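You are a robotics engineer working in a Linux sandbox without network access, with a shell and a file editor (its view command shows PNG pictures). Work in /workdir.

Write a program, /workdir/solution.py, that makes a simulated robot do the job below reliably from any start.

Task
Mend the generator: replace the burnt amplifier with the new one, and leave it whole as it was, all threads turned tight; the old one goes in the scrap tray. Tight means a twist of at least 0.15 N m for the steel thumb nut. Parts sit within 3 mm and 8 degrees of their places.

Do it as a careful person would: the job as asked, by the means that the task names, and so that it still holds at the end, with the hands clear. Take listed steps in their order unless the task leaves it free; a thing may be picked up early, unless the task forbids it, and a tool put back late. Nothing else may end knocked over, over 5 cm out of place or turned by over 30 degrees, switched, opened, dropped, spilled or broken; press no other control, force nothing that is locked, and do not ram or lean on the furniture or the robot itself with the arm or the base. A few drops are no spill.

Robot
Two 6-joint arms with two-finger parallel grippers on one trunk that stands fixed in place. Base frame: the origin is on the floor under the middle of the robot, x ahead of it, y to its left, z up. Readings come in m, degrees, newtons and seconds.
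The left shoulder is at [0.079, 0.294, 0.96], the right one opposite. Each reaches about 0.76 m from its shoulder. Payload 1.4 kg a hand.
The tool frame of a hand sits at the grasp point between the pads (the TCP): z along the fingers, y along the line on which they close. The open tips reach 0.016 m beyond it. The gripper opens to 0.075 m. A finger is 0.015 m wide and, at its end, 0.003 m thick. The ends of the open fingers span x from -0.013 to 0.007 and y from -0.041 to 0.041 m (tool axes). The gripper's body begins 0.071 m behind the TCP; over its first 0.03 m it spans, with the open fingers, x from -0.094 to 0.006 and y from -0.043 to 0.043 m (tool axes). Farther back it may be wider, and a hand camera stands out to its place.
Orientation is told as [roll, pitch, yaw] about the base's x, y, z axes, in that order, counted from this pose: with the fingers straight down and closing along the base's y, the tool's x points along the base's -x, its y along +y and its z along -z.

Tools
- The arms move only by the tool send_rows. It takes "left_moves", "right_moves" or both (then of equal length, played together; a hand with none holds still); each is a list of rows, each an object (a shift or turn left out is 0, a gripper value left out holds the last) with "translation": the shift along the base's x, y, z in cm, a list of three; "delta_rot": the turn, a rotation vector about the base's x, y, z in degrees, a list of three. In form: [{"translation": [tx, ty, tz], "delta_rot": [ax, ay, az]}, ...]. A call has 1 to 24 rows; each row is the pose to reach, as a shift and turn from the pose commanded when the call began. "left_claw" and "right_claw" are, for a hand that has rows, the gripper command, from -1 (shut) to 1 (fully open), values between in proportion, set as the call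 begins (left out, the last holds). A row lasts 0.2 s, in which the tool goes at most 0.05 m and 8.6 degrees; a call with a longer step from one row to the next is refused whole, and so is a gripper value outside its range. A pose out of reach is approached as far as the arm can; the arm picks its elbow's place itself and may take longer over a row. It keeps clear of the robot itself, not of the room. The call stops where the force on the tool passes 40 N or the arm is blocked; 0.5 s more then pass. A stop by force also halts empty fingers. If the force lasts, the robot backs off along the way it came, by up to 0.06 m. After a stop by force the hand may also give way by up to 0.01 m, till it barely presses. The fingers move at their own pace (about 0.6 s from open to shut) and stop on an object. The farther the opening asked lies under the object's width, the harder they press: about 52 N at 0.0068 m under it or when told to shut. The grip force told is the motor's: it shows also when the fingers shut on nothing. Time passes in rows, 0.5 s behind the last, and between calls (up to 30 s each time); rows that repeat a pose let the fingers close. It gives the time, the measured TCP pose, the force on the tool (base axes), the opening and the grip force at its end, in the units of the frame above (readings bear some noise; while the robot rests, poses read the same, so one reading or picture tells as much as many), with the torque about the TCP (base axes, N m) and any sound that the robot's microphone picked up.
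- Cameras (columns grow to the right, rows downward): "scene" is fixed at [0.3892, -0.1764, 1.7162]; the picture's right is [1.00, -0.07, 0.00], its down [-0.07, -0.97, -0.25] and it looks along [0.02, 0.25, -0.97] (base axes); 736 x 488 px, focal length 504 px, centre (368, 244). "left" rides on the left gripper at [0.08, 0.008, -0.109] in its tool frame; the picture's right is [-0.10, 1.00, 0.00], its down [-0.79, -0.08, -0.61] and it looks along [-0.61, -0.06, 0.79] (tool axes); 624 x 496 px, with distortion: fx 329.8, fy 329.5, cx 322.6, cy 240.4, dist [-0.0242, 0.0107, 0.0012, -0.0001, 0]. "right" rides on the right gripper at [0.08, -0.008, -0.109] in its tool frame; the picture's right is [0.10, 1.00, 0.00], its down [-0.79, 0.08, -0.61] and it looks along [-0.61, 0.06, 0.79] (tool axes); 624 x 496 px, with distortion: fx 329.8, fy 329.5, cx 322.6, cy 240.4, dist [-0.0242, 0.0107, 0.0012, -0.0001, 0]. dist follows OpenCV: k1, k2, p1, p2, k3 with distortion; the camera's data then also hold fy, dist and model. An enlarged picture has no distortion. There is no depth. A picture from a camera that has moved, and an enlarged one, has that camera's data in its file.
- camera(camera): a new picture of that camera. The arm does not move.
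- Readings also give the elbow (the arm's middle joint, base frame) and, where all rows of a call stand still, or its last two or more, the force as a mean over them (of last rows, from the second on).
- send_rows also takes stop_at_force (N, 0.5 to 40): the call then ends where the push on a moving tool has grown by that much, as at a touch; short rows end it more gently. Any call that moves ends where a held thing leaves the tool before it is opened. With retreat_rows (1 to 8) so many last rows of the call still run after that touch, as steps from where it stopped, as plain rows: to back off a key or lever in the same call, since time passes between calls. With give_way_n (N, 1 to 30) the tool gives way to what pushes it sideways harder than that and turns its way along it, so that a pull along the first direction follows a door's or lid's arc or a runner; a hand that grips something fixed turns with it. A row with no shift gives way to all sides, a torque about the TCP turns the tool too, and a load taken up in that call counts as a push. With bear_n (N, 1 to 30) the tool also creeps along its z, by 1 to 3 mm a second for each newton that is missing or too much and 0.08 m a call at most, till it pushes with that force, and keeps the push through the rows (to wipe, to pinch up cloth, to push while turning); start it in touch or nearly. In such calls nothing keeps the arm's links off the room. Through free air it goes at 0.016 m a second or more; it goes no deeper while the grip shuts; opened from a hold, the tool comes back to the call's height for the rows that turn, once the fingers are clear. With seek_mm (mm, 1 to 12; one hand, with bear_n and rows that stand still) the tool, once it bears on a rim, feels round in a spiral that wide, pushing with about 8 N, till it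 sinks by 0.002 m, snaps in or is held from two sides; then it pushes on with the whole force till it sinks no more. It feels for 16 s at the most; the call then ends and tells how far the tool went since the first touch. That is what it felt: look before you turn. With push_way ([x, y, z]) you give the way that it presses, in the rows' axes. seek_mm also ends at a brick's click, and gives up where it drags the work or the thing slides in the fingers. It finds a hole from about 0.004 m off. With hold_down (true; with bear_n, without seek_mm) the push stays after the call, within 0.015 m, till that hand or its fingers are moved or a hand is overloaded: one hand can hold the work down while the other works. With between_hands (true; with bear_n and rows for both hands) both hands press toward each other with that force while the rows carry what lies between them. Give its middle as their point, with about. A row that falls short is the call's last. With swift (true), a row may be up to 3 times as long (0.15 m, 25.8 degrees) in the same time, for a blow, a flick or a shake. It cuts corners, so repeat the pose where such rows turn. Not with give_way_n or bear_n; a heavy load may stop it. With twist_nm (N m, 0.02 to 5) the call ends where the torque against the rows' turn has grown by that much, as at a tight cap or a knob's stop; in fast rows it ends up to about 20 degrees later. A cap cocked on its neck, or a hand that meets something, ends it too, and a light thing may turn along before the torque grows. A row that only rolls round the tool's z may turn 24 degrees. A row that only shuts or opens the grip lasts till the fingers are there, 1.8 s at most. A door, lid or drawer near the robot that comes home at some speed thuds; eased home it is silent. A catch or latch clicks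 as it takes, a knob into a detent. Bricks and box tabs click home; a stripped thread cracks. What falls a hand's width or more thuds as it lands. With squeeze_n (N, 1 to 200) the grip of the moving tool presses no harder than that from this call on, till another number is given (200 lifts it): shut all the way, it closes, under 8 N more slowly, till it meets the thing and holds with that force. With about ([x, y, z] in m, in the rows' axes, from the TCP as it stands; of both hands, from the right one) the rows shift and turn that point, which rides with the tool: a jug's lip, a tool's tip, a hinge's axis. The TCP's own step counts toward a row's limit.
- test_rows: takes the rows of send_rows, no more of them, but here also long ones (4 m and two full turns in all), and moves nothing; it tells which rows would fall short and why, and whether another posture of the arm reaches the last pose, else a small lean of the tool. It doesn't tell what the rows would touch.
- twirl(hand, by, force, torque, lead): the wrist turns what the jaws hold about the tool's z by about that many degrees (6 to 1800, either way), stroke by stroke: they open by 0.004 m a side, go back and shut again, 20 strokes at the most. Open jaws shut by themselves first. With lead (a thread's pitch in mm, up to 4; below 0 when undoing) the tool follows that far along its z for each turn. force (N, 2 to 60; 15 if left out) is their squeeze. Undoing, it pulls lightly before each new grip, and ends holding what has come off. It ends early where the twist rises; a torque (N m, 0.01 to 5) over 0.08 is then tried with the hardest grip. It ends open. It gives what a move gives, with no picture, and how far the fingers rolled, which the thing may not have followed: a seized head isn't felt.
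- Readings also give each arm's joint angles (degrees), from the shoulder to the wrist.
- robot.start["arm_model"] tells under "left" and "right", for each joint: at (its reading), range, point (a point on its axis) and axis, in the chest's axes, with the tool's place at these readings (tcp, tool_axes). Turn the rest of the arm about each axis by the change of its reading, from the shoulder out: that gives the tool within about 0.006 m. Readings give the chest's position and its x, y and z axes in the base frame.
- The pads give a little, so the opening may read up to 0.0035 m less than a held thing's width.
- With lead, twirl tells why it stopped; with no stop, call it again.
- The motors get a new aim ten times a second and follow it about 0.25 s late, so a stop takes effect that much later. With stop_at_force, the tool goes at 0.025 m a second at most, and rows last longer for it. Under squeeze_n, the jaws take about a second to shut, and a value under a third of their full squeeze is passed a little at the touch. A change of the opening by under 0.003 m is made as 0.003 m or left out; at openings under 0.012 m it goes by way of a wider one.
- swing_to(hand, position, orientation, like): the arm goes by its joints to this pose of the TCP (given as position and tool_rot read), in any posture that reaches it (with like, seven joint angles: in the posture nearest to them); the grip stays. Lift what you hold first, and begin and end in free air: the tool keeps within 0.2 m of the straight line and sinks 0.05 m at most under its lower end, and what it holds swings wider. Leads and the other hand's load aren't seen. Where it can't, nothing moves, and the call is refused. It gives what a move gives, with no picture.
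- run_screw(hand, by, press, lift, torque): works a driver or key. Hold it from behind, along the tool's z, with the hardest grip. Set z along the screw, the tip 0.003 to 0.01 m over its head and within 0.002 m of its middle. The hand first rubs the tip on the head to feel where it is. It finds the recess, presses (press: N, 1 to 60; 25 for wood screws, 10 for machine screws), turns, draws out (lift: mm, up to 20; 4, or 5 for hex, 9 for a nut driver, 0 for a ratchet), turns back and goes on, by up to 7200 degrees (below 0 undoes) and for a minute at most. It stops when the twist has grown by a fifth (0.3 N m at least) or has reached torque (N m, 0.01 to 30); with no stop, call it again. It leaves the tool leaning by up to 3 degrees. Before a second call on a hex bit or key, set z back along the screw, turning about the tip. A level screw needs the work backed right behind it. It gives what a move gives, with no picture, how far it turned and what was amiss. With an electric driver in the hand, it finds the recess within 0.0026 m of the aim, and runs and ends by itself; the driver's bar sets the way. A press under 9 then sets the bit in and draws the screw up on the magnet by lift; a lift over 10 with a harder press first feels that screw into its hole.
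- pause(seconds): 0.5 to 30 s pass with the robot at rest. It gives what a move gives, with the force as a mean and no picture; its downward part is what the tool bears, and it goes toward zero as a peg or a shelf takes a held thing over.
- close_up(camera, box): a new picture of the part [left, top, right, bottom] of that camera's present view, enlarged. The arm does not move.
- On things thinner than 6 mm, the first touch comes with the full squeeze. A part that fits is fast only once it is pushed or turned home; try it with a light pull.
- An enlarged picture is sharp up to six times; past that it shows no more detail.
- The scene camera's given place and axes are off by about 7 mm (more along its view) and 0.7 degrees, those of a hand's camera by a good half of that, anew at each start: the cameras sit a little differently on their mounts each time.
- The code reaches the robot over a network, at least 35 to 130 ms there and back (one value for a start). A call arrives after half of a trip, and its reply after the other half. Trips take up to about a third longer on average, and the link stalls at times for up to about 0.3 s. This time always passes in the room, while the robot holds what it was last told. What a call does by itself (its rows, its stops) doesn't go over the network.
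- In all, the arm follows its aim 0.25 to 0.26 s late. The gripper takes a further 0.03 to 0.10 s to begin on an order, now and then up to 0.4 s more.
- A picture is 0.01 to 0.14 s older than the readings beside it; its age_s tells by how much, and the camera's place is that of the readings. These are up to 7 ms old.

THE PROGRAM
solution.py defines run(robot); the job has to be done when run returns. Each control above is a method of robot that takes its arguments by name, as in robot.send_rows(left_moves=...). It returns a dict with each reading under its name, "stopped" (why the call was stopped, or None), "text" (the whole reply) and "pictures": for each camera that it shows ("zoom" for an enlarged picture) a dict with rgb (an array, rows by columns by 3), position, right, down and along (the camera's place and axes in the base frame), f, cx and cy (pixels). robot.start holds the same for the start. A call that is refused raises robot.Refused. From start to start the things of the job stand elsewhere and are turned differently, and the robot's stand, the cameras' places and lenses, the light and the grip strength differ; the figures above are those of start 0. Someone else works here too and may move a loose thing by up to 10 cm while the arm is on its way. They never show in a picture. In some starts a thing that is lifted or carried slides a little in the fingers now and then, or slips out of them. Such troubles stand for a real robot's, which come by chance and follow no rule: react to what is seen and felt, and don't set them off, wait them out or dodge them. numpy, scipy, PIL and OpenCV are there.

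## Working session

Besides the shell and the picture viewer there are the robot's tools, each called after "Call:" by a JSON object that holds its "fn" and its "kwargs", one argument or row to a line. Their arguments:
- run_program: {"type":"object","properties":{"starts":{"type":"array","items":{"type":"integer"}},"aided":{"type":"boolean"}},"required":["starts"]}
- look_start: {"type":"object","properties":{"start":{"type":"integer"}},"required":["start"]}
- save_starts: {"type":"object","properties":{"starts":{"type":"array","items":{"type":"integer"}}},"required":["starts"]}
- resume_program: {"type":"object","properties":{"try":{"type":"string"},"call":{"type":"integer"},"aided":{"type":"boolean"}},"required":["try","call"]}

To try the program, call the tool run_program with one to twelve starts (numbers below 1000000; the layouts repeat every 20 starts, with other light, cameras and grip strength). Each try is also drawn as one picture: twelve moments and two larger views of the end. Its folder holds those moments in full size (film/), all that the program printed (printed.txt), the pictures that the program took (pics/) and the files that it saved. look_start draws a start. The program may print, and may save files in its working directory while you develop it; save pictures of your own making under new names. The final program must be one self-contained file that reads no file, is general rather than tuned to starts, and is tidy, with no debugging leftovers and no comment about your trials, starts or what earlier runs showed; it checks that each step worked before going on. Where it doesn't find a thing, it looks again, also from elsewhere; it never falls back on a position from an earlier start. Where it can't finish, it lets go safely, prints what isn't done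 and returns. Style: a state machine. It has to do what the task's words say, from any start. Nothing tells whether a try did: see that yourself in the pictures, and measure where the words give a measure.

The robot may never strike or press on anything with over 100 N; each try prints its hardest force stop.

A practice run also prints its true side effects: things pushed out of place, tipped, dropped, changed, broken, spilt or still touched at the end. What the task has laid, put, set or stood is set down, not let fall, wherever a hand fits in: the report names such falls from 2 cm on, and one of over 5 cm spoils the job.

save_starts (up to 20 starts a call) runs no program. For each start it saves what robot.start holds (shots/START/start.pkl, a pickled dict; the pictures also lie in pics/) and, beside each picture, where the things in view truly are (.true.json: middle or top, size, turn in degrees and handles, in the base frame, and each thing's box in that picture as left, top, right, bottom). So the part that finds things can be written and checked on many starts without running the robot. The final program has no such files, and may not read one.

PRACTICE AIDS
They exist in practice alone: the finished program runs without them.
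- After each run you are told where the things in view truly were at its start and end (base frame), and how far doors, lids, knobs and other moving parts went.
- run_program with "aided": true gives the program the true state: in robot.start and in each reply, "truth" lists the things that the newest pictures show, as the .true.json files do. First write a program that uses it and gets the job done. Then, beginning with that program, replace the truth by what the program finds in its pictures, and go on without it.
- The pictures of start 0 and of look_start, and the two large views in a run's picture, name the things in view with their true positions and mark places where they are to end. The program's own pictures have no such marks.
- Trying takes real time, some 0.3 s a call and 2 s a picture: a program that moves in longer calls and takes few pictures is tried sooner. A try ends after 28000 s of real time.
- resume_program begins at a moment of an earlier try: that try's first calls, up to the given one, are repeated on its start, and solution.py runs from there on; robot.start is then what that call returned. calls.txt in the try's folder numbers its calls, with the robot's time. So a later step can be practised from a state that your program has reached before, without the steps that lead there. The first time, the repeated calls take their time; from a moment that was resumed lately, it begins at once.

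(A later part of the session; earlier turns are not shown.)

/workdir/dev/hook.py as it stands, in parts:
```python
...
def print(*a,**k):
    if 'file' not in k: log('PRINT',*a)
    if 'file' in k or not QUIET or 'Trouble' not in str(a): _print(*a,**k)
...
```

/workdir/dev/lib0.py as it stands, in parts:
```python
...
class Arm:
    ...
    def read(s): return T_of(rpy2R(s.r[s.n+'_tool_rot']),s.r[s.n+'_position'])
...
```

```bash
cd /workdir && cat src/a_geometry.py src/b_shapes.py
```

```text
"""Mends the tone generator: opens it, swaps the burnt amplifier for the new one and closes it.

Lengths are in mm, angles in degrees, poses are 4 x 4 matrices. The world frame has the axes of
the robot's base and z = 0 on the work mat. The origin of a thing is the middle of its underside.
"""
import re
from collections import Counter
from contextlib import suppress
from copy import copy
from dataclasses import dataclass, replace
from enum import Enum
from functools import partial
from heapq import merge
from itertools import chain, combinations, islice, product, zip_longest
from typing import Callable

import cv2
import numpy as np
from scipy.spatial.transform import Rotation

MAT_LEVEL = 746.0           # nominal height of the bench; the hand cameras measure the true one
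TRAVEL_HEIGHT = 105.0       # of the grasp point: hand and load pass over everything on the mat
TIP = 16.0                  # the fingertips reach this far beyond the grasp point
UP = np.array([0.0, 0.0, 1.0])
FINGERS_DOWN = np.diag([-1.0, 1.0, -1.0])


class Trouble(Exception):
    """A step did not work out and may be tried again."""


# ---------------------------------------------------------------------------------- geometry

def turn(vector):
    """Rotation matrices of rotation vectors."""
    vector = np.asarray(vector, float)
    axes = Rotation.from_rotvec(vector.reshape(-1, 3), degrees=True).as_matrix()
    return axes.reshape(vector.shape[:-1] + (3, 3))


def turn_of(axes):
    """Rotation vectors of rotation matrices."""
    vector = Rotation.from_matrix(axes.reshape(-1, 3, 3)).as_rotvec(degrees=True)
    return vector.reshape(axes.shape[:-1])


def frame(place=(0, 0, 0), axes=np.eye(3)):
    place, axes = np.asarray(place, float), np.asarray(axes, float)
    pose = np.zeros(np.broadcast_shapes(place.shape[:-1], axes.shape[:-2]) + (4, 4))
    pose[..., :3, :3], pose[..., :3, 3], pose[..., 3, 3] = axes, place, 1
    return pose


def square_axes(columns):
    u, _, v = np.linalg.svd(np.column_stack(columns))
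    return u @ v


def level(place, yaw=0.0):
    return frame(place, turn(np.multiply.outer(yaw, UP)))


def hand_down(place, yaw=0.0):
    return level(place, yaw) @ frame(axes=FINGERS_DOWN)


def raised(pose, by):
    return frame(np.multiply.outer(by, UP)) @ pose


def aloft(pose):
    return raised(pose, np.maximum(TRAVEL_HEIGHT - pose[..., 2, 3], 0))


def yaw_of(pose):
    """Turn about the vertical, for a level thing as for a hand that points down."""
    return np.degrees(np.arctan2(-pose[..., 0, 1], pose[..., 1, 1]))


def lean_of(pose):
    """How far the z axis is from the vertical."""
    return np.degrees(np.arccos(np.clip(abs(pose[..., 2, 2]), 0, 1)))


def on_mat(pose):
    return level(pose[:3, 3] * (1, 1, 0), yaw_of(pose))


def close_to(pose, others):
    """How many of the others lie at about the same place on the bench."""
    return sum(length((other - pose)[:2, 3]) < 12 for other in others)


def nudge(change):
    """The pose made of three shifts and a rotation vector."""
    return frame(change[..., :3], turn(change[..., 3:]))


def gap(to, start):
    """Shift and rotation vector, in world axes, from one pose to another."""
    axes = to[..., :3, :3] @ np.swapaxes(start[..., :3, :3], -1, -2)
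    return np.concatenate([to[..., :3, 3] - start[..., :3, 3], turn_of(axes)], -1)


def moved(pose, change):
    return frame(pose[..., :3, 3] + change[..., :3], turn(change[..., 3:]) @ pose[..., :3, :3])


def carry(pose, points):
    """Points given in the frame of a pose, in the frame that the pose is given in."""
    return np.asarray(points, float) @ np.swapaxes(pose[..., :3, :3], -1, -2) + pose[..., None, :3, 3]


def box_corners(size):
    return np.array([[x / 2, y / 2, z] for z in (0, 1)
                     for x, y in ((-1, -1), (1, -1), (1, 1), (-1, 1))]) * size


def resting(pose, size):
    """The pose, raised or lowered till a box of that size just touches the floor."""
    return raised(pose, -carry(pose, box_corners(size))[..., 2].min(-1))


invert = np.linalg.inv
length = np.linalg.norm


# ------------------------------------------------------------------------------------ shapes
# An edge is a row of point, outward normal, tangent and the mix of red, green and blue that
# falls when the edge is crossed outwards (zeros: any change of colour).

TEAL, YELLOW, RED, ORANGE, BROWN = (-1, .6, .4), (.5, .5, -1), (1, -1, 0), (1, 0, -1), (.3, -1, 0)
LIGHT, DARK, ANY = (1 / 3,) * 3, (-1 / 3,) * 3, (0, 0, 0)

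KNOB_SEATS = [(-30, -28, 40), (30, -28, 40)]
NUT_SEATS = [(-58, 28, 39), (58, 28, 39)]
COVER_SEAT = (0, 0, 36)
AMPLIFIER_SEAT = (0, 16, 12.8)
BOSS = (0, 13)              # the speaker on the cover, by which the cover is held
THREAD_PITCH, THREAD_LENGTH = 0.8, 5.0
TRAY_FLOOR, CASE_FLOOR, COVER_TOP, BOSS_TOP = 4.0, 10.0, 39.0, 53.0
AMPLIFIER_BOXES = np.array([[(-20, -13, 7.4), (20, 13, 9.2)], [(-12, -11.75, 9.2), (12, 11.75, 21)],
                            [(-14, -9, 0), (-12, 9, 7.4)], [(12, -9, 0), (14, 9, 7.4)]])    # board, heat sink, blades


def edge_rows(points, normals, tangents, colour):
    return np.hstack(np.broadcast_arrays(points, normals, tangents, np.array(colour, float)))


def line(start, end, normal, colour, count):
    run = np.subtract(end, start, dtype=float)
    points = start + np.outer((np.arange(count) + .5) / count, run)
    return edge_rows(points, np.array(normal, float), run / length(run), colour)


def ring(centre, radius, colour, count):
    angle = np.arange(count) * 2 * np.pi / count
    normals = np.column_stack([np.cos(angle), np.sin(angle), 0 * angle])
    return edge_rows(centre + radius * normals, normals, np.cross(UP, normals), colour)


def rectangle(sides, top, colour, spacing, corner=0.0, eye=None, foot=None):
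    """Four edges. With an eye, the outline of a box: the walls that face it end at the foot."""
    rows = []
    for normal in np.array([[1, 0, 0], [0, 1, 0], [-1, 0, 0], [0, -1, 0]]):
        out = abs(normal[:2]) @ sides / 2
        half = sum(sides) / 2 - out - corner
        middle = normal * out + UP * (foot if eye is not None and eye @ normal > out else top)
        along = np.cross(UP, normal) * half
        rows.append(line(middle - along, middle + along, normal, colour, int(2 * half / spacing) + 1))
    return np.vstack(rows)


def cylinder(radius, low, high, colour, eye, face=False):
    """The outline of a cylinder as seen from the eye; with face, also all round the end that shows."""
    facing, aside = np.arctan2(eye[1], eye[0]), np.arccos(radius / max(length(eye[:2]), radius))
    count = round((high - low) / 1.6 * length(eye[:2]) / length(eye))
    rows = [line(radius * normal + low * UP, radius * normal + high * UP, normal, colour, count)
            for normal in turn(np.outer(np.degrees([facing - aside, facing + aside]), UP))[..., 0]]
    for height, way in ((low, -1), (high, 1)):
        rim = ring((0, 0, height), radius, colour, round(3.6 * radius))
        flank_shows, end_shows = rim[:, 3:6] @ eye > radius, way * (eye[2] - height) > 0
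        rim[:, 5] = way
        rows.append(rim[(flank_shows != end_shows) | (face and end_shows)])
    return np.vstack(rows)


def block(corners, colour, eye):
    """The outline of a box, given by its lowest and highest corner, as seen from the eye."""
    shows, rows = np.array([eye < corners[0], eye > corners[1]]), []
    for axes, sides in product(([1, 2], [2, 0], [0, 1]), product((0, 1), repeat=2)):
        if shows[sides, axes].sum() == 1:
            ends, normal = corners.copy(), np.zeros(3)
            ends[:, axes], normal[axes] = corners[sides, axes], np.subtract(sides, .5) * 2 ** .5
            rows.append(line(*ends, normal, colour, round(length(ends[1] - ends[0]) / 2)))
    return np.vstack(rows)


def clear_of(boxes, rows, eye):
    """The edges beside which the eye looks past all the boxes."""
    spans = np.sort((boxes[:, :, None] - eye) / (rows[:, :3] + 0.5 * rows[:, 3:6] - eye + 1e-9), axis=1)
    return rows[(spans[:, 0].max(-1) > spans[:, 1].min(-1)).all(0)]


def posed(rows, pose):
    axes = pose[:3, :3].T
    return np.hstack([carry(pose, rows[:, :3]), rows[:, 3:6] @ axes, rows[:, 6:9] @ axes, rows[:, 9:]])


def outline_at(pose, outline, eye):
    return posed(outline(carry(invert(pose), [eye])[0]), pose)


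def knob_outline(eye):
    return ring((0, 0, 16.3), 8.1, YELLOW, 24)


def nut_outline(eye):
    return np.vstack([ring((0, 0, 14), 12.25, ANY, 50), ring((0, 0, 14), 2.8, DARK, 12)])


def whole_knob_outline(eye):
    rows, slope = [cylinder(10.75, 0, 15, ANY, eye)], (eye[2] - 8) / length(eye)
    if slope > 0.1:
        rows.append(ring((0, 0, 16.3), 8.1, YELLOW, round(20 + 50 * slope)))
    if slope < -0.3:
        rows.append(ring((0, 0, 0), 3.05, DARK, 20))
    return np.vstack(rows)


def whole_nut_outline(eye):
    rows, slope = [cylinder(12.25, 4, 14, ANY, eye, face=True)], (eye[2] - 7) / length(eye)
    if abs(slope) > 0.3:
        rows.append(ring((0, 0, 14 * (slope > 0)), 2.8, DARK, 24))
    if -0.7 < slope < 0.3:
        hub = ring((0, 0, 0), 6.9, ANY, 30)
        rows.append(hub[hub[:, 3:6] @ eye > 0])
    return np.vstack(rows)


def cover_outline(eye):
    return rectangle((150, 104), 3, TEAL, 4, corner=4, eye=eye, foot=1.2)


def whole_cover_outline(eye):
    holes = [ring((x, y, 3), radius, ANY, 8) for seats, radius in ((KNOB_SEATS, 3.5), (NUT_SEATS, 3))
             for x, y, _ in seats]
    return np.vstack([cover_outline(eye), *holes])


def case_outline(eye):
    return np.vstack([rectangle((150, 104), 36, LIGHT, 5, corner=6),
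                      rectangle((144, 98), 36, DARK, 5, corner=3)])


def fin_edges(start, end, count):
    """Both edges of each of the seven fins of the heat sink, between two points in y and z."""
    return np.vstack([line((x + .76 * s, *start), (x + .76 * s, *end), (s, 0, 0), LIGHT, count)
                      for x in np.linspace(-11.23, 11.23, 7) for s in (-1, 1)])


FIN_TOPS, FIN_ENDS = fin_edges((-11, 21), (11, 21), 4), [fin_edges((y, 13), (y, 21), 2) for y in (-11.75, 11.75)]


def amplifier_outline(eye, board=RED):
    low = np.vstack([rectangle((40, 26), 9.2, board, 2, corner=2)]
                    + [ring((x, 0, 17.2), 3.18, ANY, 16) for x in (-16, 16)])
    sight = (eye - low[:, :3]) / (eye[2] - low[:, 2:3])
    behind_sink = [abs(low[:, :2] + sight[:, :2] * share * (21 - low[:, 2:3])).max(1) < 12.5
                   for share in (.3, .6, 1)]
    return np.vstack([FIN_TOPS, low[~np.any(behind_sink, 0)]])


def whole_amplifier_outline(eye):
    sight = eye / length(eye)
    body = np.vstack([block(box, BROWN, eye) for box in AMPLIFIER_BOXES[:2]])
    blades = np.vstack([block(box, YELLOW, eye) for box in AMPLIFIER_BOXES[2:]])
    rows = [clear_of(AMPLIFIER_BOXES, body, eye), blades if sight[2] < 0 else clear_of(AMPLIFIER_BOXES, blades, eye)]
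    if sight[2] > 0.3:
        rows.append(FIN_TOPS)
    if abs(sight[1]) > max(0.5, -sight[2]):
        rows.append(FIN_ENDS[int(sight[1] > 0)])
    return np.vstack(rows)


def tray_outline(eye):
    return rectangle((96, 86), 24, ORANGE, 4, corner=8, eye=eye, foot=0)


def finger_outline(opening):
    rows = []
    for s in (-1, 1):
        tip, heel, blade, outer_tip, knuckle, root = np.array([
            [5.57, 0, 16], [-5.45, 0, 16], [-24.38, 0, -7.4], [6.23, 2.54, 16], [7.2, 6.86, -12.5],
            [7.2, 24.04, -53.4]]) * (1, s, 1) + (0, s * opening / 2, 0)
        for a, b, normal, count, margin in (
                (tip, heel, (0, -s, 0), 10, .1), (heel, blade, (0, -s, 0), 16, .06),
                (outer_tip, knuckle, (0, s, 0), 20, .08), (knuckle, root, (0, s, 0), 16, .13),
                (tip, outer_tip, UP, 4, .25)):
            rows.append(line(a + margin * (b - a), b - margin * (b - a), normal, DARK, count))
    return np.vstack(rows)


def hand_solids(opening):
    """Corners of convex pieces that hold the two fingers and the gripper's body (tool frame)."""
    blade = np.array([[6, 0, 16], [6, 3, 16], [-6, 0, 16], [-6, 3, 16], [7, 7, -12], [7, 0, -12],
                      [-25, 0, -7], [-25, 6, -7]])
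    root = np.array([[7, 7, -12], [7, 0, -12], [-25, 0, -7], [-25, 6, -7], [7, 25, -53], [7, 0, -70],
                     [7, 25, -70], [-50, 0, -43], [-50, 20, -43]])
    body = np.array([[x, y, z] for x in (-94, 8) for y in (-58, 58) for z in (-60, -95)])
    return [(piece + (0, opening / 2, 0)) * (1, s, 1) for piece in (blade, root) for s in (-1, 1)] + [body]


def hand_points(opening):
    """Points all over the fingers, the gripper's body and the camera (tool frame)."""
    camera = box_corners((44, 60, 44)) + (80, 0, -131)
    return np.array([a + share * (b - a) for solid in (*hand_solids(opening), camera)
                     for a, b in combinations(solid, 2) for share in (0, 1 / 3, 2 / 3, 1)])


def post(place, width, height):
    return (*place[:2], 0), (width, width, height), width / 2


def walls(x, y, height):
    return [piece for s in (-1, 1) for piece in (((s * (x / 2 - 2), 0, 0), (4, y, height), 0),
                                                 ((0, s * (y / 2 - 2), 0), (x, 4, height), 0))]


@dataclass
class Kind:
    """How one kind of thing looks, is held and goes into its seat."""
    size: tuple
    period: float           # the turn after which it looks the same; 0 if it is round
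    outline: Callable       # eye -> edges, for the exact pose
    patches: np.ndarray     # edges whose two sides are compared in the coarse search
    span: float             # the distance of these two sides from the edge
    solids: list            # place, size and corner radius of the pieces that a hand keeps clear of
    reach: float = 3.0      # how far from a guess its edges are looked for
    rough: float = 0.25     # how far its true edges may lie from the outline
    aliases: tuple = ((0, 0, 0),)   # shifts and turns by which a coarse search may be misled
    likeness: float = 0.55      # the share of its edges that must match when it is searched for
    hold: tuple = (0, 0, 0)     # where the grasp point goes
    yaws: tuple = tuple(range(0, 360, 15))      # from which the fingers can shut on it
    width: float = 0.0          # between the fingers
    slack: float = 3.0          # by how much it may be narrower
    entry: float = 0.0          # the height over its seat at which it meets its studs or sockets
    play: float = 1.0           # how far aside it may be there and still slide in
    lead: float = 3.0           # how much deeper than that a light push takes it if it has found them
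    rest: float = 0.0           # the height over its seat down to which it can be pushed
    push: float = 0.0           # N that take it there
    snaps: bool = False         # whether it is a push fit
    attitudes: tuple = ()       # the ways in which it may lie after a fall, each a kind of its own
    tilt: float = 0.0           # of such a kind: how far it has toppled about its y axis
    slants: tuple = ()          # by how much it may lean on something besides
    crosswise: "Kind" = None    # the same again, but taken by its other two sides

    @property
    def opening(self):
        return self.width + 18

    def fills(self, opening):
        return -self.slack < opening - self.width < 3

    def postures(self):
        """The poses in which it may rest on a floor at the origin."""
        slants = [0 * UP] + [slant * turn(way * UP)[0] for slant, way in product(self.slants, range(0, 360, 45))]
        poses = frame(axes=turn(slants))[:, None] @ level((0, 0, 0), np.arange(0, self.period or 1, 12))
        return resting(poses.reshape(-1, 4, 4), self.size)

    def sketch(self, eye):
        """Edges that tell roughly how it lies, and the distance at which their two sides are compared."""
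        return (self.patches, self.span) if self.size[0] > 50 else (self.outline(eye), 0.65 * self.reach)


def toppled(kind, place, tilt, spin=0, **changes):
    """A kind that has been spun about its z axis, tilted about y, and has its old origin at that place."""
    pose = frame(place, turn((0, tilt, 0)) @ turn(spin * UP))
    return replace(kind, tilt=tilt, outline=partial(outline_at, pose, kind.outline), **changes)


def round_attitudes(kind, outline, body, colour, underside):
    """A round part upright, on its side and upside down; body: the two ends of its widest piece."""
    kind = replace(kind, outline=outline, reach=2, rough=0.5, slants=(20, 40, 60))
    radius, height, waist = kind.width / 2, kind.size[2], np.mean(body)
    side = toppled(kind, (-waist, 0, radius), 90, period=360, size=(2 * waist, *kind.size[:2]), slants=(),
                   yaws=(0, 90, 180, 270), slack=kind.width - np.ptp(body) + 3, span=3,
                   patches=rectangle((np.ptp(body) + 2, kind.width), radius, colour, 4))
    return kind, side, toppled(kind, (0, 0, height), 180, patches=underside)


def amplifier_attitudes(kind):
    """An amplifier upright, on its long side and upside down. It is set up by the ends of its board."""
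    kind = replace(kind, outline=whole_amplifier_outline, reach=3, rough=0.5, aliases=((0, 0, 0),), likeness=0.35,
                   slants=(25, 50), patches=rectangle((36, 24), 12, BROWN, 6), span=7)
    by_ends = replace(kind, width=40, slack=14, hold=(0, 0, 23))
    side = toppled(by_ends, (-8.3, 0, 13), 90, 90, period=360, size=(21, 40, 26),
                   patches=rectangle((16, 34), 13, BROWN, 6))
    inverted = toppled(by_ends, (0, 0, 21), 180, yaws=(90, 270))
    return (replace(kind, crosswise=replace(by_ends, yaws=(90, 270), hold=(0, 0, 20))), side,
            replace(inverted, crosswise=replace(inverted, yaws=(0, 180), width=26, slack=5, tilt=0)))


AMPLIFIER_ENDS = np.vstack(
    [line((20 * s, -10, 9), (20 * s, 10, 9), (s, 0, 0), RED, 4) for s in (-1, 1)]
    + [line((14 * s, 13 * t, 9), (19 * s, 13 * t, 9), (0, t, 0), RED, 2) for s in (-1, 1) for t in (-1, 1)]
    + [line((12.5 * s, 6 * t, 9), (12.5 * s, 12 * t, 9), (-s, 0, 0), RED, 1) for s in (-1, 1) for t in (-1, 1)])
COVER_PATCHES = np.vstack([rectangle((150, 104), 3, TEAL, 14, corner=8), ring((*BOSS, 17), 21, np.negative(TEAL), 16)])
NUT_PATCHES = np.vstack([ring((0, 0, 14), 12.3, ANY, 16), ring((0, 0, 14), 2.8, DARK, 6)])
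NUT_UNDERSIDE = np.vstack([ring((0, 0, 7), 13, ANY, 14), ring((0, 0, 14), 2.8, DARK, 8)])
CASE_PATCHES = np.vstack([rectangle(sides, 36, DARK, 12) for sides in ((144, 98), (139, 93))])
CASE_SOLIDS = [*walls(150, 104, 36), *(post(seat, 8, 53) for seat in KNOB_SEATS + NUT_SEATS),
               *(post(seat, 16, 22) for seat in KNOB_SEATS), *(((x, 16, 0), (6, 22, 17), 0) for x in (-13, 13))]

KNOB = Kind((22, 22, 16.3), 0, knob_outline, ring((0, 0, 16.3), 8.1, YELLOW, 12), 3, [post((0, 0), 22, 16.3)],
            hold=(0, 0, 19), width=20.5, entry=11, push=16, snaps=True)
NUT = Kind((25, 25, 14), 0, nut_outline, NUT_PATCHES, 2, [post((0, 0), 25, 14)], rough=0.5,
           hold=(0, 0, 19), width=23.8, entry=12, rest=THREAD_LENGTH, push=3)
COVER = Kind((150, 104, 17), 360, cover_outline, COVER_PATCHES, 7, [post(BOSS, 48, 14)], reach=6,
             hold=(*BOSS, 22), width=46.8, entry=15, play=1.5, push=3)
NEW_AMPLIFIER = Kind((40, 26, 21), 180, amplifier_outline, AMPLIFIER_ENDS, 3, [((0, 0, 0), (40, 26, 21), 0)],
                     reach=1.5, aliases=tuple((x, 0, 0) for x in (0, -2, 2, -4, 4)),
                     hold=(0, 0, 26.5), yaws=(0, 180), width=23.5,
                     entry=6.4, play=0.8, lead=0.6, push=17, snaps=True)
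BURNT_AMPLIFIER = replace(NEW_AMPLIFIER, outline=partial(amplifier_outline, board=DARK),
                          patches=rectangle((42, 28), 10, DARK, 6), span=5)
OPEN_CASE = Kind((150, 104, 57), 180, case_outline, CASE_PATCHES, 4, CASE_SOLIDS, reach=8,
                 hold=(*BOSS, 58), width=46.8)
TRAY = Kind((96, 86, 24), 180, tray_outline, rectangle((96, 86), 12, ORANGE, 12, corner=8), 10, walls(96, 86, 24),
            reach=8, rough=1, aliases=tuple(product((0, -9, 9), (0, -9, 9), (0, 90))), likeness=0.8)
KNOB.attitudes = round_attitudes(KNOB, whole_knob_outline, (0, 15), DARK, ring((0, 0, 9), 11.25, DARK, 16))
NUT.attitudes = round_attitudes(NUT, whole_nut_outline, (4, 14), ANY, NUT_UNDERSIDE)
COVER.attitudes = (replace(COVER, outline=whole_cover_outline, slants=(12, 24, 36)),)
NEW_AMPLIFIER.attitudes = BURNT_AMPLIFIER.attitudes = amplifier_attitudes(NEW_AMPLIFIER)
```

```bash
cd /workdir && sed -i 's/crosswise: "Kind" = None    # the same/crosswise: object = None    # the same/' src/b_shapes.py && dev/mk.sh dev/z7.py && python3 -c "
src=open('solution.py').read()
g={'__name__':'s'}
exec(compile(src,'solution.py','exec'),g); print('ok', 'run' in g)" && cat dev/z7.py dev/hook.py dev/mk.sh
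```

```text
ok True
Job.ATTEMPTS=9; QUIET=True
DROPPED={}; RNG=[None]; ODDS={'knob':.5,'nut':.5,'cover':.5,'amplifier':1}
_travel=Arm.travel
def travel(self,pose,*a,**k):
    t=self.held
    if t is None or t.fallen or t.name.split()[-1] not in ODDS: return _travel(self,pose,*a,**k)
    if RNG[0] is None: RNG[0]=np.random.default_rng(int(abs(self.mount[0,3])*1e6))
    r=RNG[0]; back=JOB.state.name.startswith(('FIT','TIGHT'))
    if t.name in DROPPED or not back and DROPPED.setdefault(t.name+'?',r.uniform())>ODDS[t.name.split()[-1]]: return _travel(self,pose,*a,**k)
    DROPPED[t.name]=1; small=t.kind.size[0]<50
    here=aloft(self.pose); way=(aloft(pose)-here)[:3,3]; u=way/length(way)
    at=frame(way*r.uniform(0,.9))@here
    for _ in range(20):
        w=r.uniform(0,(40 if r.uniform()<.5 else 8) if small else 8)*turn(r.uniform(0,360)*UP)[0]; P=moved(at,np.r_[0,0,0,w])
        if self.reach(P[None])[0][0]>2: break
    else: P=at
    _travel(self,frame(-25*u)@P)
    try: self.send([self.aim(frame(k*u)@P) for k in (-15,-5,5,15)],t.kind.width+6)
    except Trouble: pass
    self.grip(0); log('DROP',t.name,brief(self.pose)); JOB.failures[JOB.state]=0; raise Trouble('injected')
Arm.travel=travel
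_recover2=Job.recover
def recover2(self):
    if self.failures[self.state]>=5:
        b=self.bench
        for t in list(b.things):
            if t.fallen and t.grip is None and t.kind.size[0]<30 and t.make.size[0]<30:
                log('GIVEN UP',t.name); print('gave up',t.name); t.fallen=False; t.attitude=None; self.failures[self.state]=0
                for l in (b.knobs,b.nuts,b.things):
                    if t in l: l.remove(t)
        if self.failures[self.state]>=6: print('halted in',self.state.name); raise Halt()
    _recover2(self)
Job.recover=recover2
_seek=Bench.seek; MISSES=Counter()
def seek(self,t):
    try: _seek(self,t)
    except Trouble: JOB.failures[JOB.state]+=2; raise
Bench.seek=seek


# ===================== development harness (not part of the solution) =====================
import pickle, os, sys, time, traceback, glob, io
np.set_printoptions(precision=1,suppress=True,linewidth=220)
ROBOT=None; DEPTH=[0]; DETAIL=set(); STOP_AT=None; PICS=[]; KEEP_PICS=True
def log(*a):
    with open('log.txt','a') as f: print(f'#{ROBOT.n:<4d}{ROBOT.t:5.0f}s'+' '*DEPTH[0] if ROBOT else '',*a,file=f)
class Proxy:
    def __init__(s,robot,n=0):
        s._r=robot; s.start=robot.start; s.Refused=robot.Refused; s.n=n; s.t=0; s.truth={}; s.last=None
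    def __getattr__(s,k):
        if k.startswith('_'): raise AttributeError(k)
        f=getattr(s._r,k)
        def g(**kw):
            r=f(**kw); s.n+=1; s.t=r.get('time',s.t); s.last=r
            if r.get('truth'):
                s.truth={}
                for t in r['truth']:
                    if 'centre' in t: s.truth.setdefault(t['name'],[]).append(t)
            if k=='send_rows':
                x=[l for l in r['text'].split('\n') if 'out of reach' in l or not l.startswith(('left','right','time','chest','stops so far')) and l.strip()]
                if x: log('!!',' | '.join(x)[:200])
            return r
        return g
def six(T,ref=np.eye(4)): return gap(invert(ref)@T,np.eye(4))
def G(): return JOB.bench.generator.pose if JOB.bench.generator.pose is not None else np.eye(4)
def where(arm):
    T=invert(G())@arm.pose; t=arm.held
    s=f"hand{T[:3,3]} y{yaw_of(T):.0f} l{lean_of(T):.0f} F{arm.force} Mz{arm.torque[2]:.2f} op{arm.opening:.1f}"
    if t is not None and getattr(t,'seat',None) is not None:
        g=six(arm.pose@t.grip,JOB.bench.seat_of(t))
        if length(g[:3])<45:
            P=invert(JOB.bench.seat_of(t))@arm.pose@t.grip; s+=f' part{g[:3]} tilt{P[:2,2]*57.3} y{yaw_of(P):.1f}'
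    return s
def tru(name,ref=None):
    ref=G() if ref is None else ref
    return [(np.round(carry(invert(ref),[np.array(t['centre'])*1000-MAT_LEVEL*UP])[0]).astype(int).tolist(),round(t['yaw']-float(yaw_of(ref))),t['tilt']) for t in ROBOT.truth.get(name,[])]
def brief(x):
    if isinstance(x,Arm): return x.side[0].upper()
    if isinstance(x,(Thing,Generator)): return x.name
    if isinstance(x,np.ndarray) and x.shape==(4,4): T=invert(G())@x; return f'G{T[:3,3].round().astype(int)}y{yaw_of(T):.0f}l{lean_of(T):.0f}'
    if isinstance(x,np.ndarray) and x.size<=6: return str(x)
    if isinstance(x,tuple): return '('+','.join(brief(v) for v in x)+')'
    if isinstance(x,(bool,np.bool_,int,str,State,type(None))): return str(x)
    if isinstance(x,float): return f'{x:.1f}'
    return '.'
def wrap(cls,name,before=False,after=None):
    f=getattr(cls,name)
    def g(self,*a,**k):
        if before: log(name,*[brief(x) for x in a])
        DEPTH[0]+=before; t0=time.process_time()
        try: r=f(self,*a,**k)
        finally: DEPTH[0]-=before
        if after:
            s=after(self,r,*a,**k)
            if s: log(name+':',s)
        return r
    setattr(cls,name,g)
for n in ('take','insert','unscrew','screw_down','shift_generator','lay','pull_out','fit_part'): wrap(Hands,n,True)
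for n in ('find','inspect','seek'): wrap(Bench,n,True)
wrap(Hands,'rescue',True)
def part_place(arm): t=arm.held; return (invert(G())@arm.pose@t.grip)[:3,3]-t.seat
wrap(Hands,'push_home',after=lambda s,r,arm,*a:f'{r} {part_place(arm)}')
_sight=Bench.sight
def sight(self,arm,*a,**k):
    g=self.generator.pose; p=_sight(self,arm,*a,**k); f=sys._getframe(2)
    if self.generator.pose is not g: log('generator moved',six(self.generator.pose,g)[[0,1,5]])
    if f.f_code.co_name=='insert' and 'landing' in f.f_locals and arm.held is not None and part_place(arm)[2]<arm.held.kind.entry+1.5: log('trial',f.f_locals['trial'],'land',f.f_locals['landing'],'rest',part_place(arm))
    return p
Bench.sight=sight
wrap(Arm,'ease',after=lambda s,r,pose,step=3,force=None:f'miss{r} sag{s.sag} F{s.force}' if force is None and length(r)>4 else None)
wrap(Hands,'shut_on',after=lambda s,r,arm,*a,**k:None if any(f.name=='regrip' for f in traceback.extract_stack()) else where(arm))
wrap(Planner,'taking',after=lambda s,r,t,*a:f'{r[0].side} yaw{yaw_of(r[2]):.0f} lean{lean_of(r[2]):.0f}')
wrap(Bench,'measure',after=lambda s,r,look,t,guess,*a:f'{t.name} {r>t.kind.likeness} m={LAST[0].matched:.2f} s={LAST[0].seen:.2f} G{six(LAST[0].pose,G())} d{(LAST[0].pose-guess)[:3,3]}')
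wrap(Bench,'regard',after=lambda s,r,arm:f'{r} m={LAST[0].matched:.2f} s={LAST[0].seen:.2f} grip{arm.held.grip[:3,3]} tilt{arm.held.grip[:2,2]*57.3} moved{gap(LAST[0].pose,LAST[1])}')
TRUE={'cover':'generator cover','knob':'ribbed knob','nut':'steel thumb nut','amplifier':'amplifier'}
def rel(t):
    c=ROBOT.truth.get('generator case')
    return tru(TRUE[t.name.split()[-1]],level(np.array(c[0]['centre'])*1000*(1,1,0),c[0]['yaw'])) if c else ''
wrap(Bench,'offset_of',after=lambda s,r,arm,t:f'{t.name} {r} m={LAST[0].matched:.2f} s={LAST[0].seen:.2f} true {rel(t)}')
wrap(Hands,'stroke',after=lambda s,r,arm,nut,by,*a,**k:f'{by:.0f} {r} rise{nut.rise:.1f} '+where(arm).split(' part')[0] if k or 'strokes' in DETAIL else None)
wrap(Arm,'send',after=lambda s,r,*a,**k:where(s) if any(f.name in DETAIL for f in traceback.extract_stack()) and not any(f.name in('take','lay') and f.name not in DETAIL for f in traceback.extract_stack()) else None)
LAST=[None,None]
_match=Bench.match
def match(self,picture,kind,guess,doubt,*a):
    f=_match(self,picture,kind,guess,doubt,*a); LAST[:]=f,guess
    if KEEP_PICS: keep_pic('match',picture,kind,guess,f)
    return f
Bench.match=match
_recognise=Bench.recognise
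def recognise(self,picture,kinds,guess):
    global KEEP_PICS
    KEEP_PICS=False; f,kind=_recognise(self,picture,kinds,guess); KEEP_PICS=True; LAST[:]=f,guess; keep_pic('match',picture,kind,guess,f)
    log(f'recognise: {kind.tilt:.0f} c={f.certainty:.2f} m={f.matched:.2f} s={f.seen:.2f} G{six(f.pose,G())[:3]} l{lean_of(f.pose):.0f}'); return f,kind
Bench.recognise=recognise
_spot=Bench.spot
def spot(self,look,t,radius):
    def look2(*a):
        p=look(*a)
        if not a: keep_pic('whole',p,t.make,t.pose,None); look2.truth=tru(TRUE[t.name.split()[-1]] if t is not self.burnt else 'burnt amplifier')
        return p
    r=_spot(self,look2,t,radius); log('SPOT',t.name,radius,r,(f'{t.kind.tilt:.0f} {six(t.pose,G())[:3]} l{lean_of(t.pose):.0f}' if r else ''),'TRUTH',look2.truth); return r
Bench.spot=spot
def kind_name(kind):
    ks={k:v for k,v in globals().items() if isinstance(v,Kind) and k.isupper()}
    ks.update({f'{k}.attitudes[{i}]':a for k,v in ks.items() for i,a in enumerate(v.attitudes)})
    ks.update({f'{k}.crosswise':v.crosswise for k,v in ks.items() if v.crosswise})
    return next((k for k,v in ks.items() if v is kind),None)
def keep_pic(tag,picture,kind=None,guess=None,found=None):
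    name=kind_name(kind)
    d=dict(picture.__dict__); d['image']=np.clip(d['image'].round(),0,255).astype(np.uint8)
    os.makedirs('seen',exist_ok=True); pickle.dump((tag,d,name,guess,found and found.pose,G()),open(f'seen/{ROBOT.n:04d}_{tag}.pkl','wb'))
_chart=Bench.chart
def chart(self,picture): keep_pic('chart',picture); _chart(self,picture)
Bench.chart=chart
_learn=Arm.learn
def learn(self,seen):
    g=gap(seen,self.pose); _learn(self,seen)
    if self.looks<=3 or length(g[:3])>2.5 or length(g[3:])>1: log(f'sight {self.side[0]} surprise',g,where(self) if self.held else '')
Arm.learn=learn
class Out(pickle.Pickler):
    def persistent_id(s,o):
        if isinstance(o,Proxy): return 'ROBOT'
        if isinstance(o,State): return 'State.'+o.name
        if isinstance(o,Kind): return kind_name(o)
        if isinstance(o,type):
            return next((k for k,v in globals().items() if v is o and (isinstance(o,Kind) or o in (Job,Bench,Hands,Planner,Arm,Thing,Generator,Picture))),None)
class In(pickle.Unpickler):
    def persistent_load(s,k): return eval(k)
def checkpoint(tag):
    b=JOB.bench; saved=[(p,p.image,p.hidden) for p in [b.overview]+[a.whole_view for a in b.arms] if p is not None]
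    for p,_,_ in saved: p.image=p.hidden=None
    with open(f'ck_{ROBOT.n}.pkl','wb') as f: Out(f).dump((ROBOT.n,JOB))
    for p,i,h in saved: p.image,p.hidden=i,h
    log('=====',tag)
class Halt(Exception): pass
_recover=Job.recover
def recover(self):
    checkpoint(self.state.name)
    if self.state.name==STOP_AT: raise Halt()
    _recover(self)
Job.recover=recover
for n in ('unscrew','screw_down','fit_part'):
    def mk(n,f):
        def g(self,t):
            if not os.path.exists(f'ck_{ROBOT.n}.pkl'): checkpoint(n+' '+t.name)
            return f(self,t)
        return g
    setattr(Hands,n,mk(n,getattr(Hands,n)))
_print=print
def print(*a,**k):
    if 'file' not in k: log('PRINT',*a)
    if 'file' in k or not QUIET or 'Trouble' not in str(a): _print(*a,**k)
RESUME=None; QUIET=False
_free=Hands.free
def free(self,arm):
    t=arm.held; _free(self,arm)
    log('free',t.name,'fallen',t.fallen,'fitted',t.fitted,brief(t.pose))
Hands.free=free
_rescue=Hands.rescue
def rescue(self,t):
    _rescue(self,t); log('RESCUED',t.name)
Hands.rescue=rescue
wrap(Planner,'tipping',after=lambda s,r,arm,t:f'tip{np.degrees(np.arccos(min(1,r[2,2]))):.0f} hand {brief(r@invert(t.grip))}')
def begin(robot):
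    global ROBOT,JOB
    ROBOT=Proxy(robot)
    if RESUME: ROBOT.n,JOB=In(open('/workdir/runs/'+RESUME,'rb')).load()
    else: JOB=Job(ROBOT)
    for t in JOB.bench.things:
        if 'kind' in t.__dict__: t.make=t.__dict__.pop('kind')
    return JOB
def run(robot):
    try: begin(robot).run(); checkpoint('END')
    except Halt: pass
    except Exception: log(traceback.format_exc())
#!/bin/sh
cd /workdir; cat src/[a-z]_*.py > solution.py; if [ -n "$1" ]; then cat dev/hook.py "$@" >> solution.py; fi; python3 -m py_compile solution.py
```

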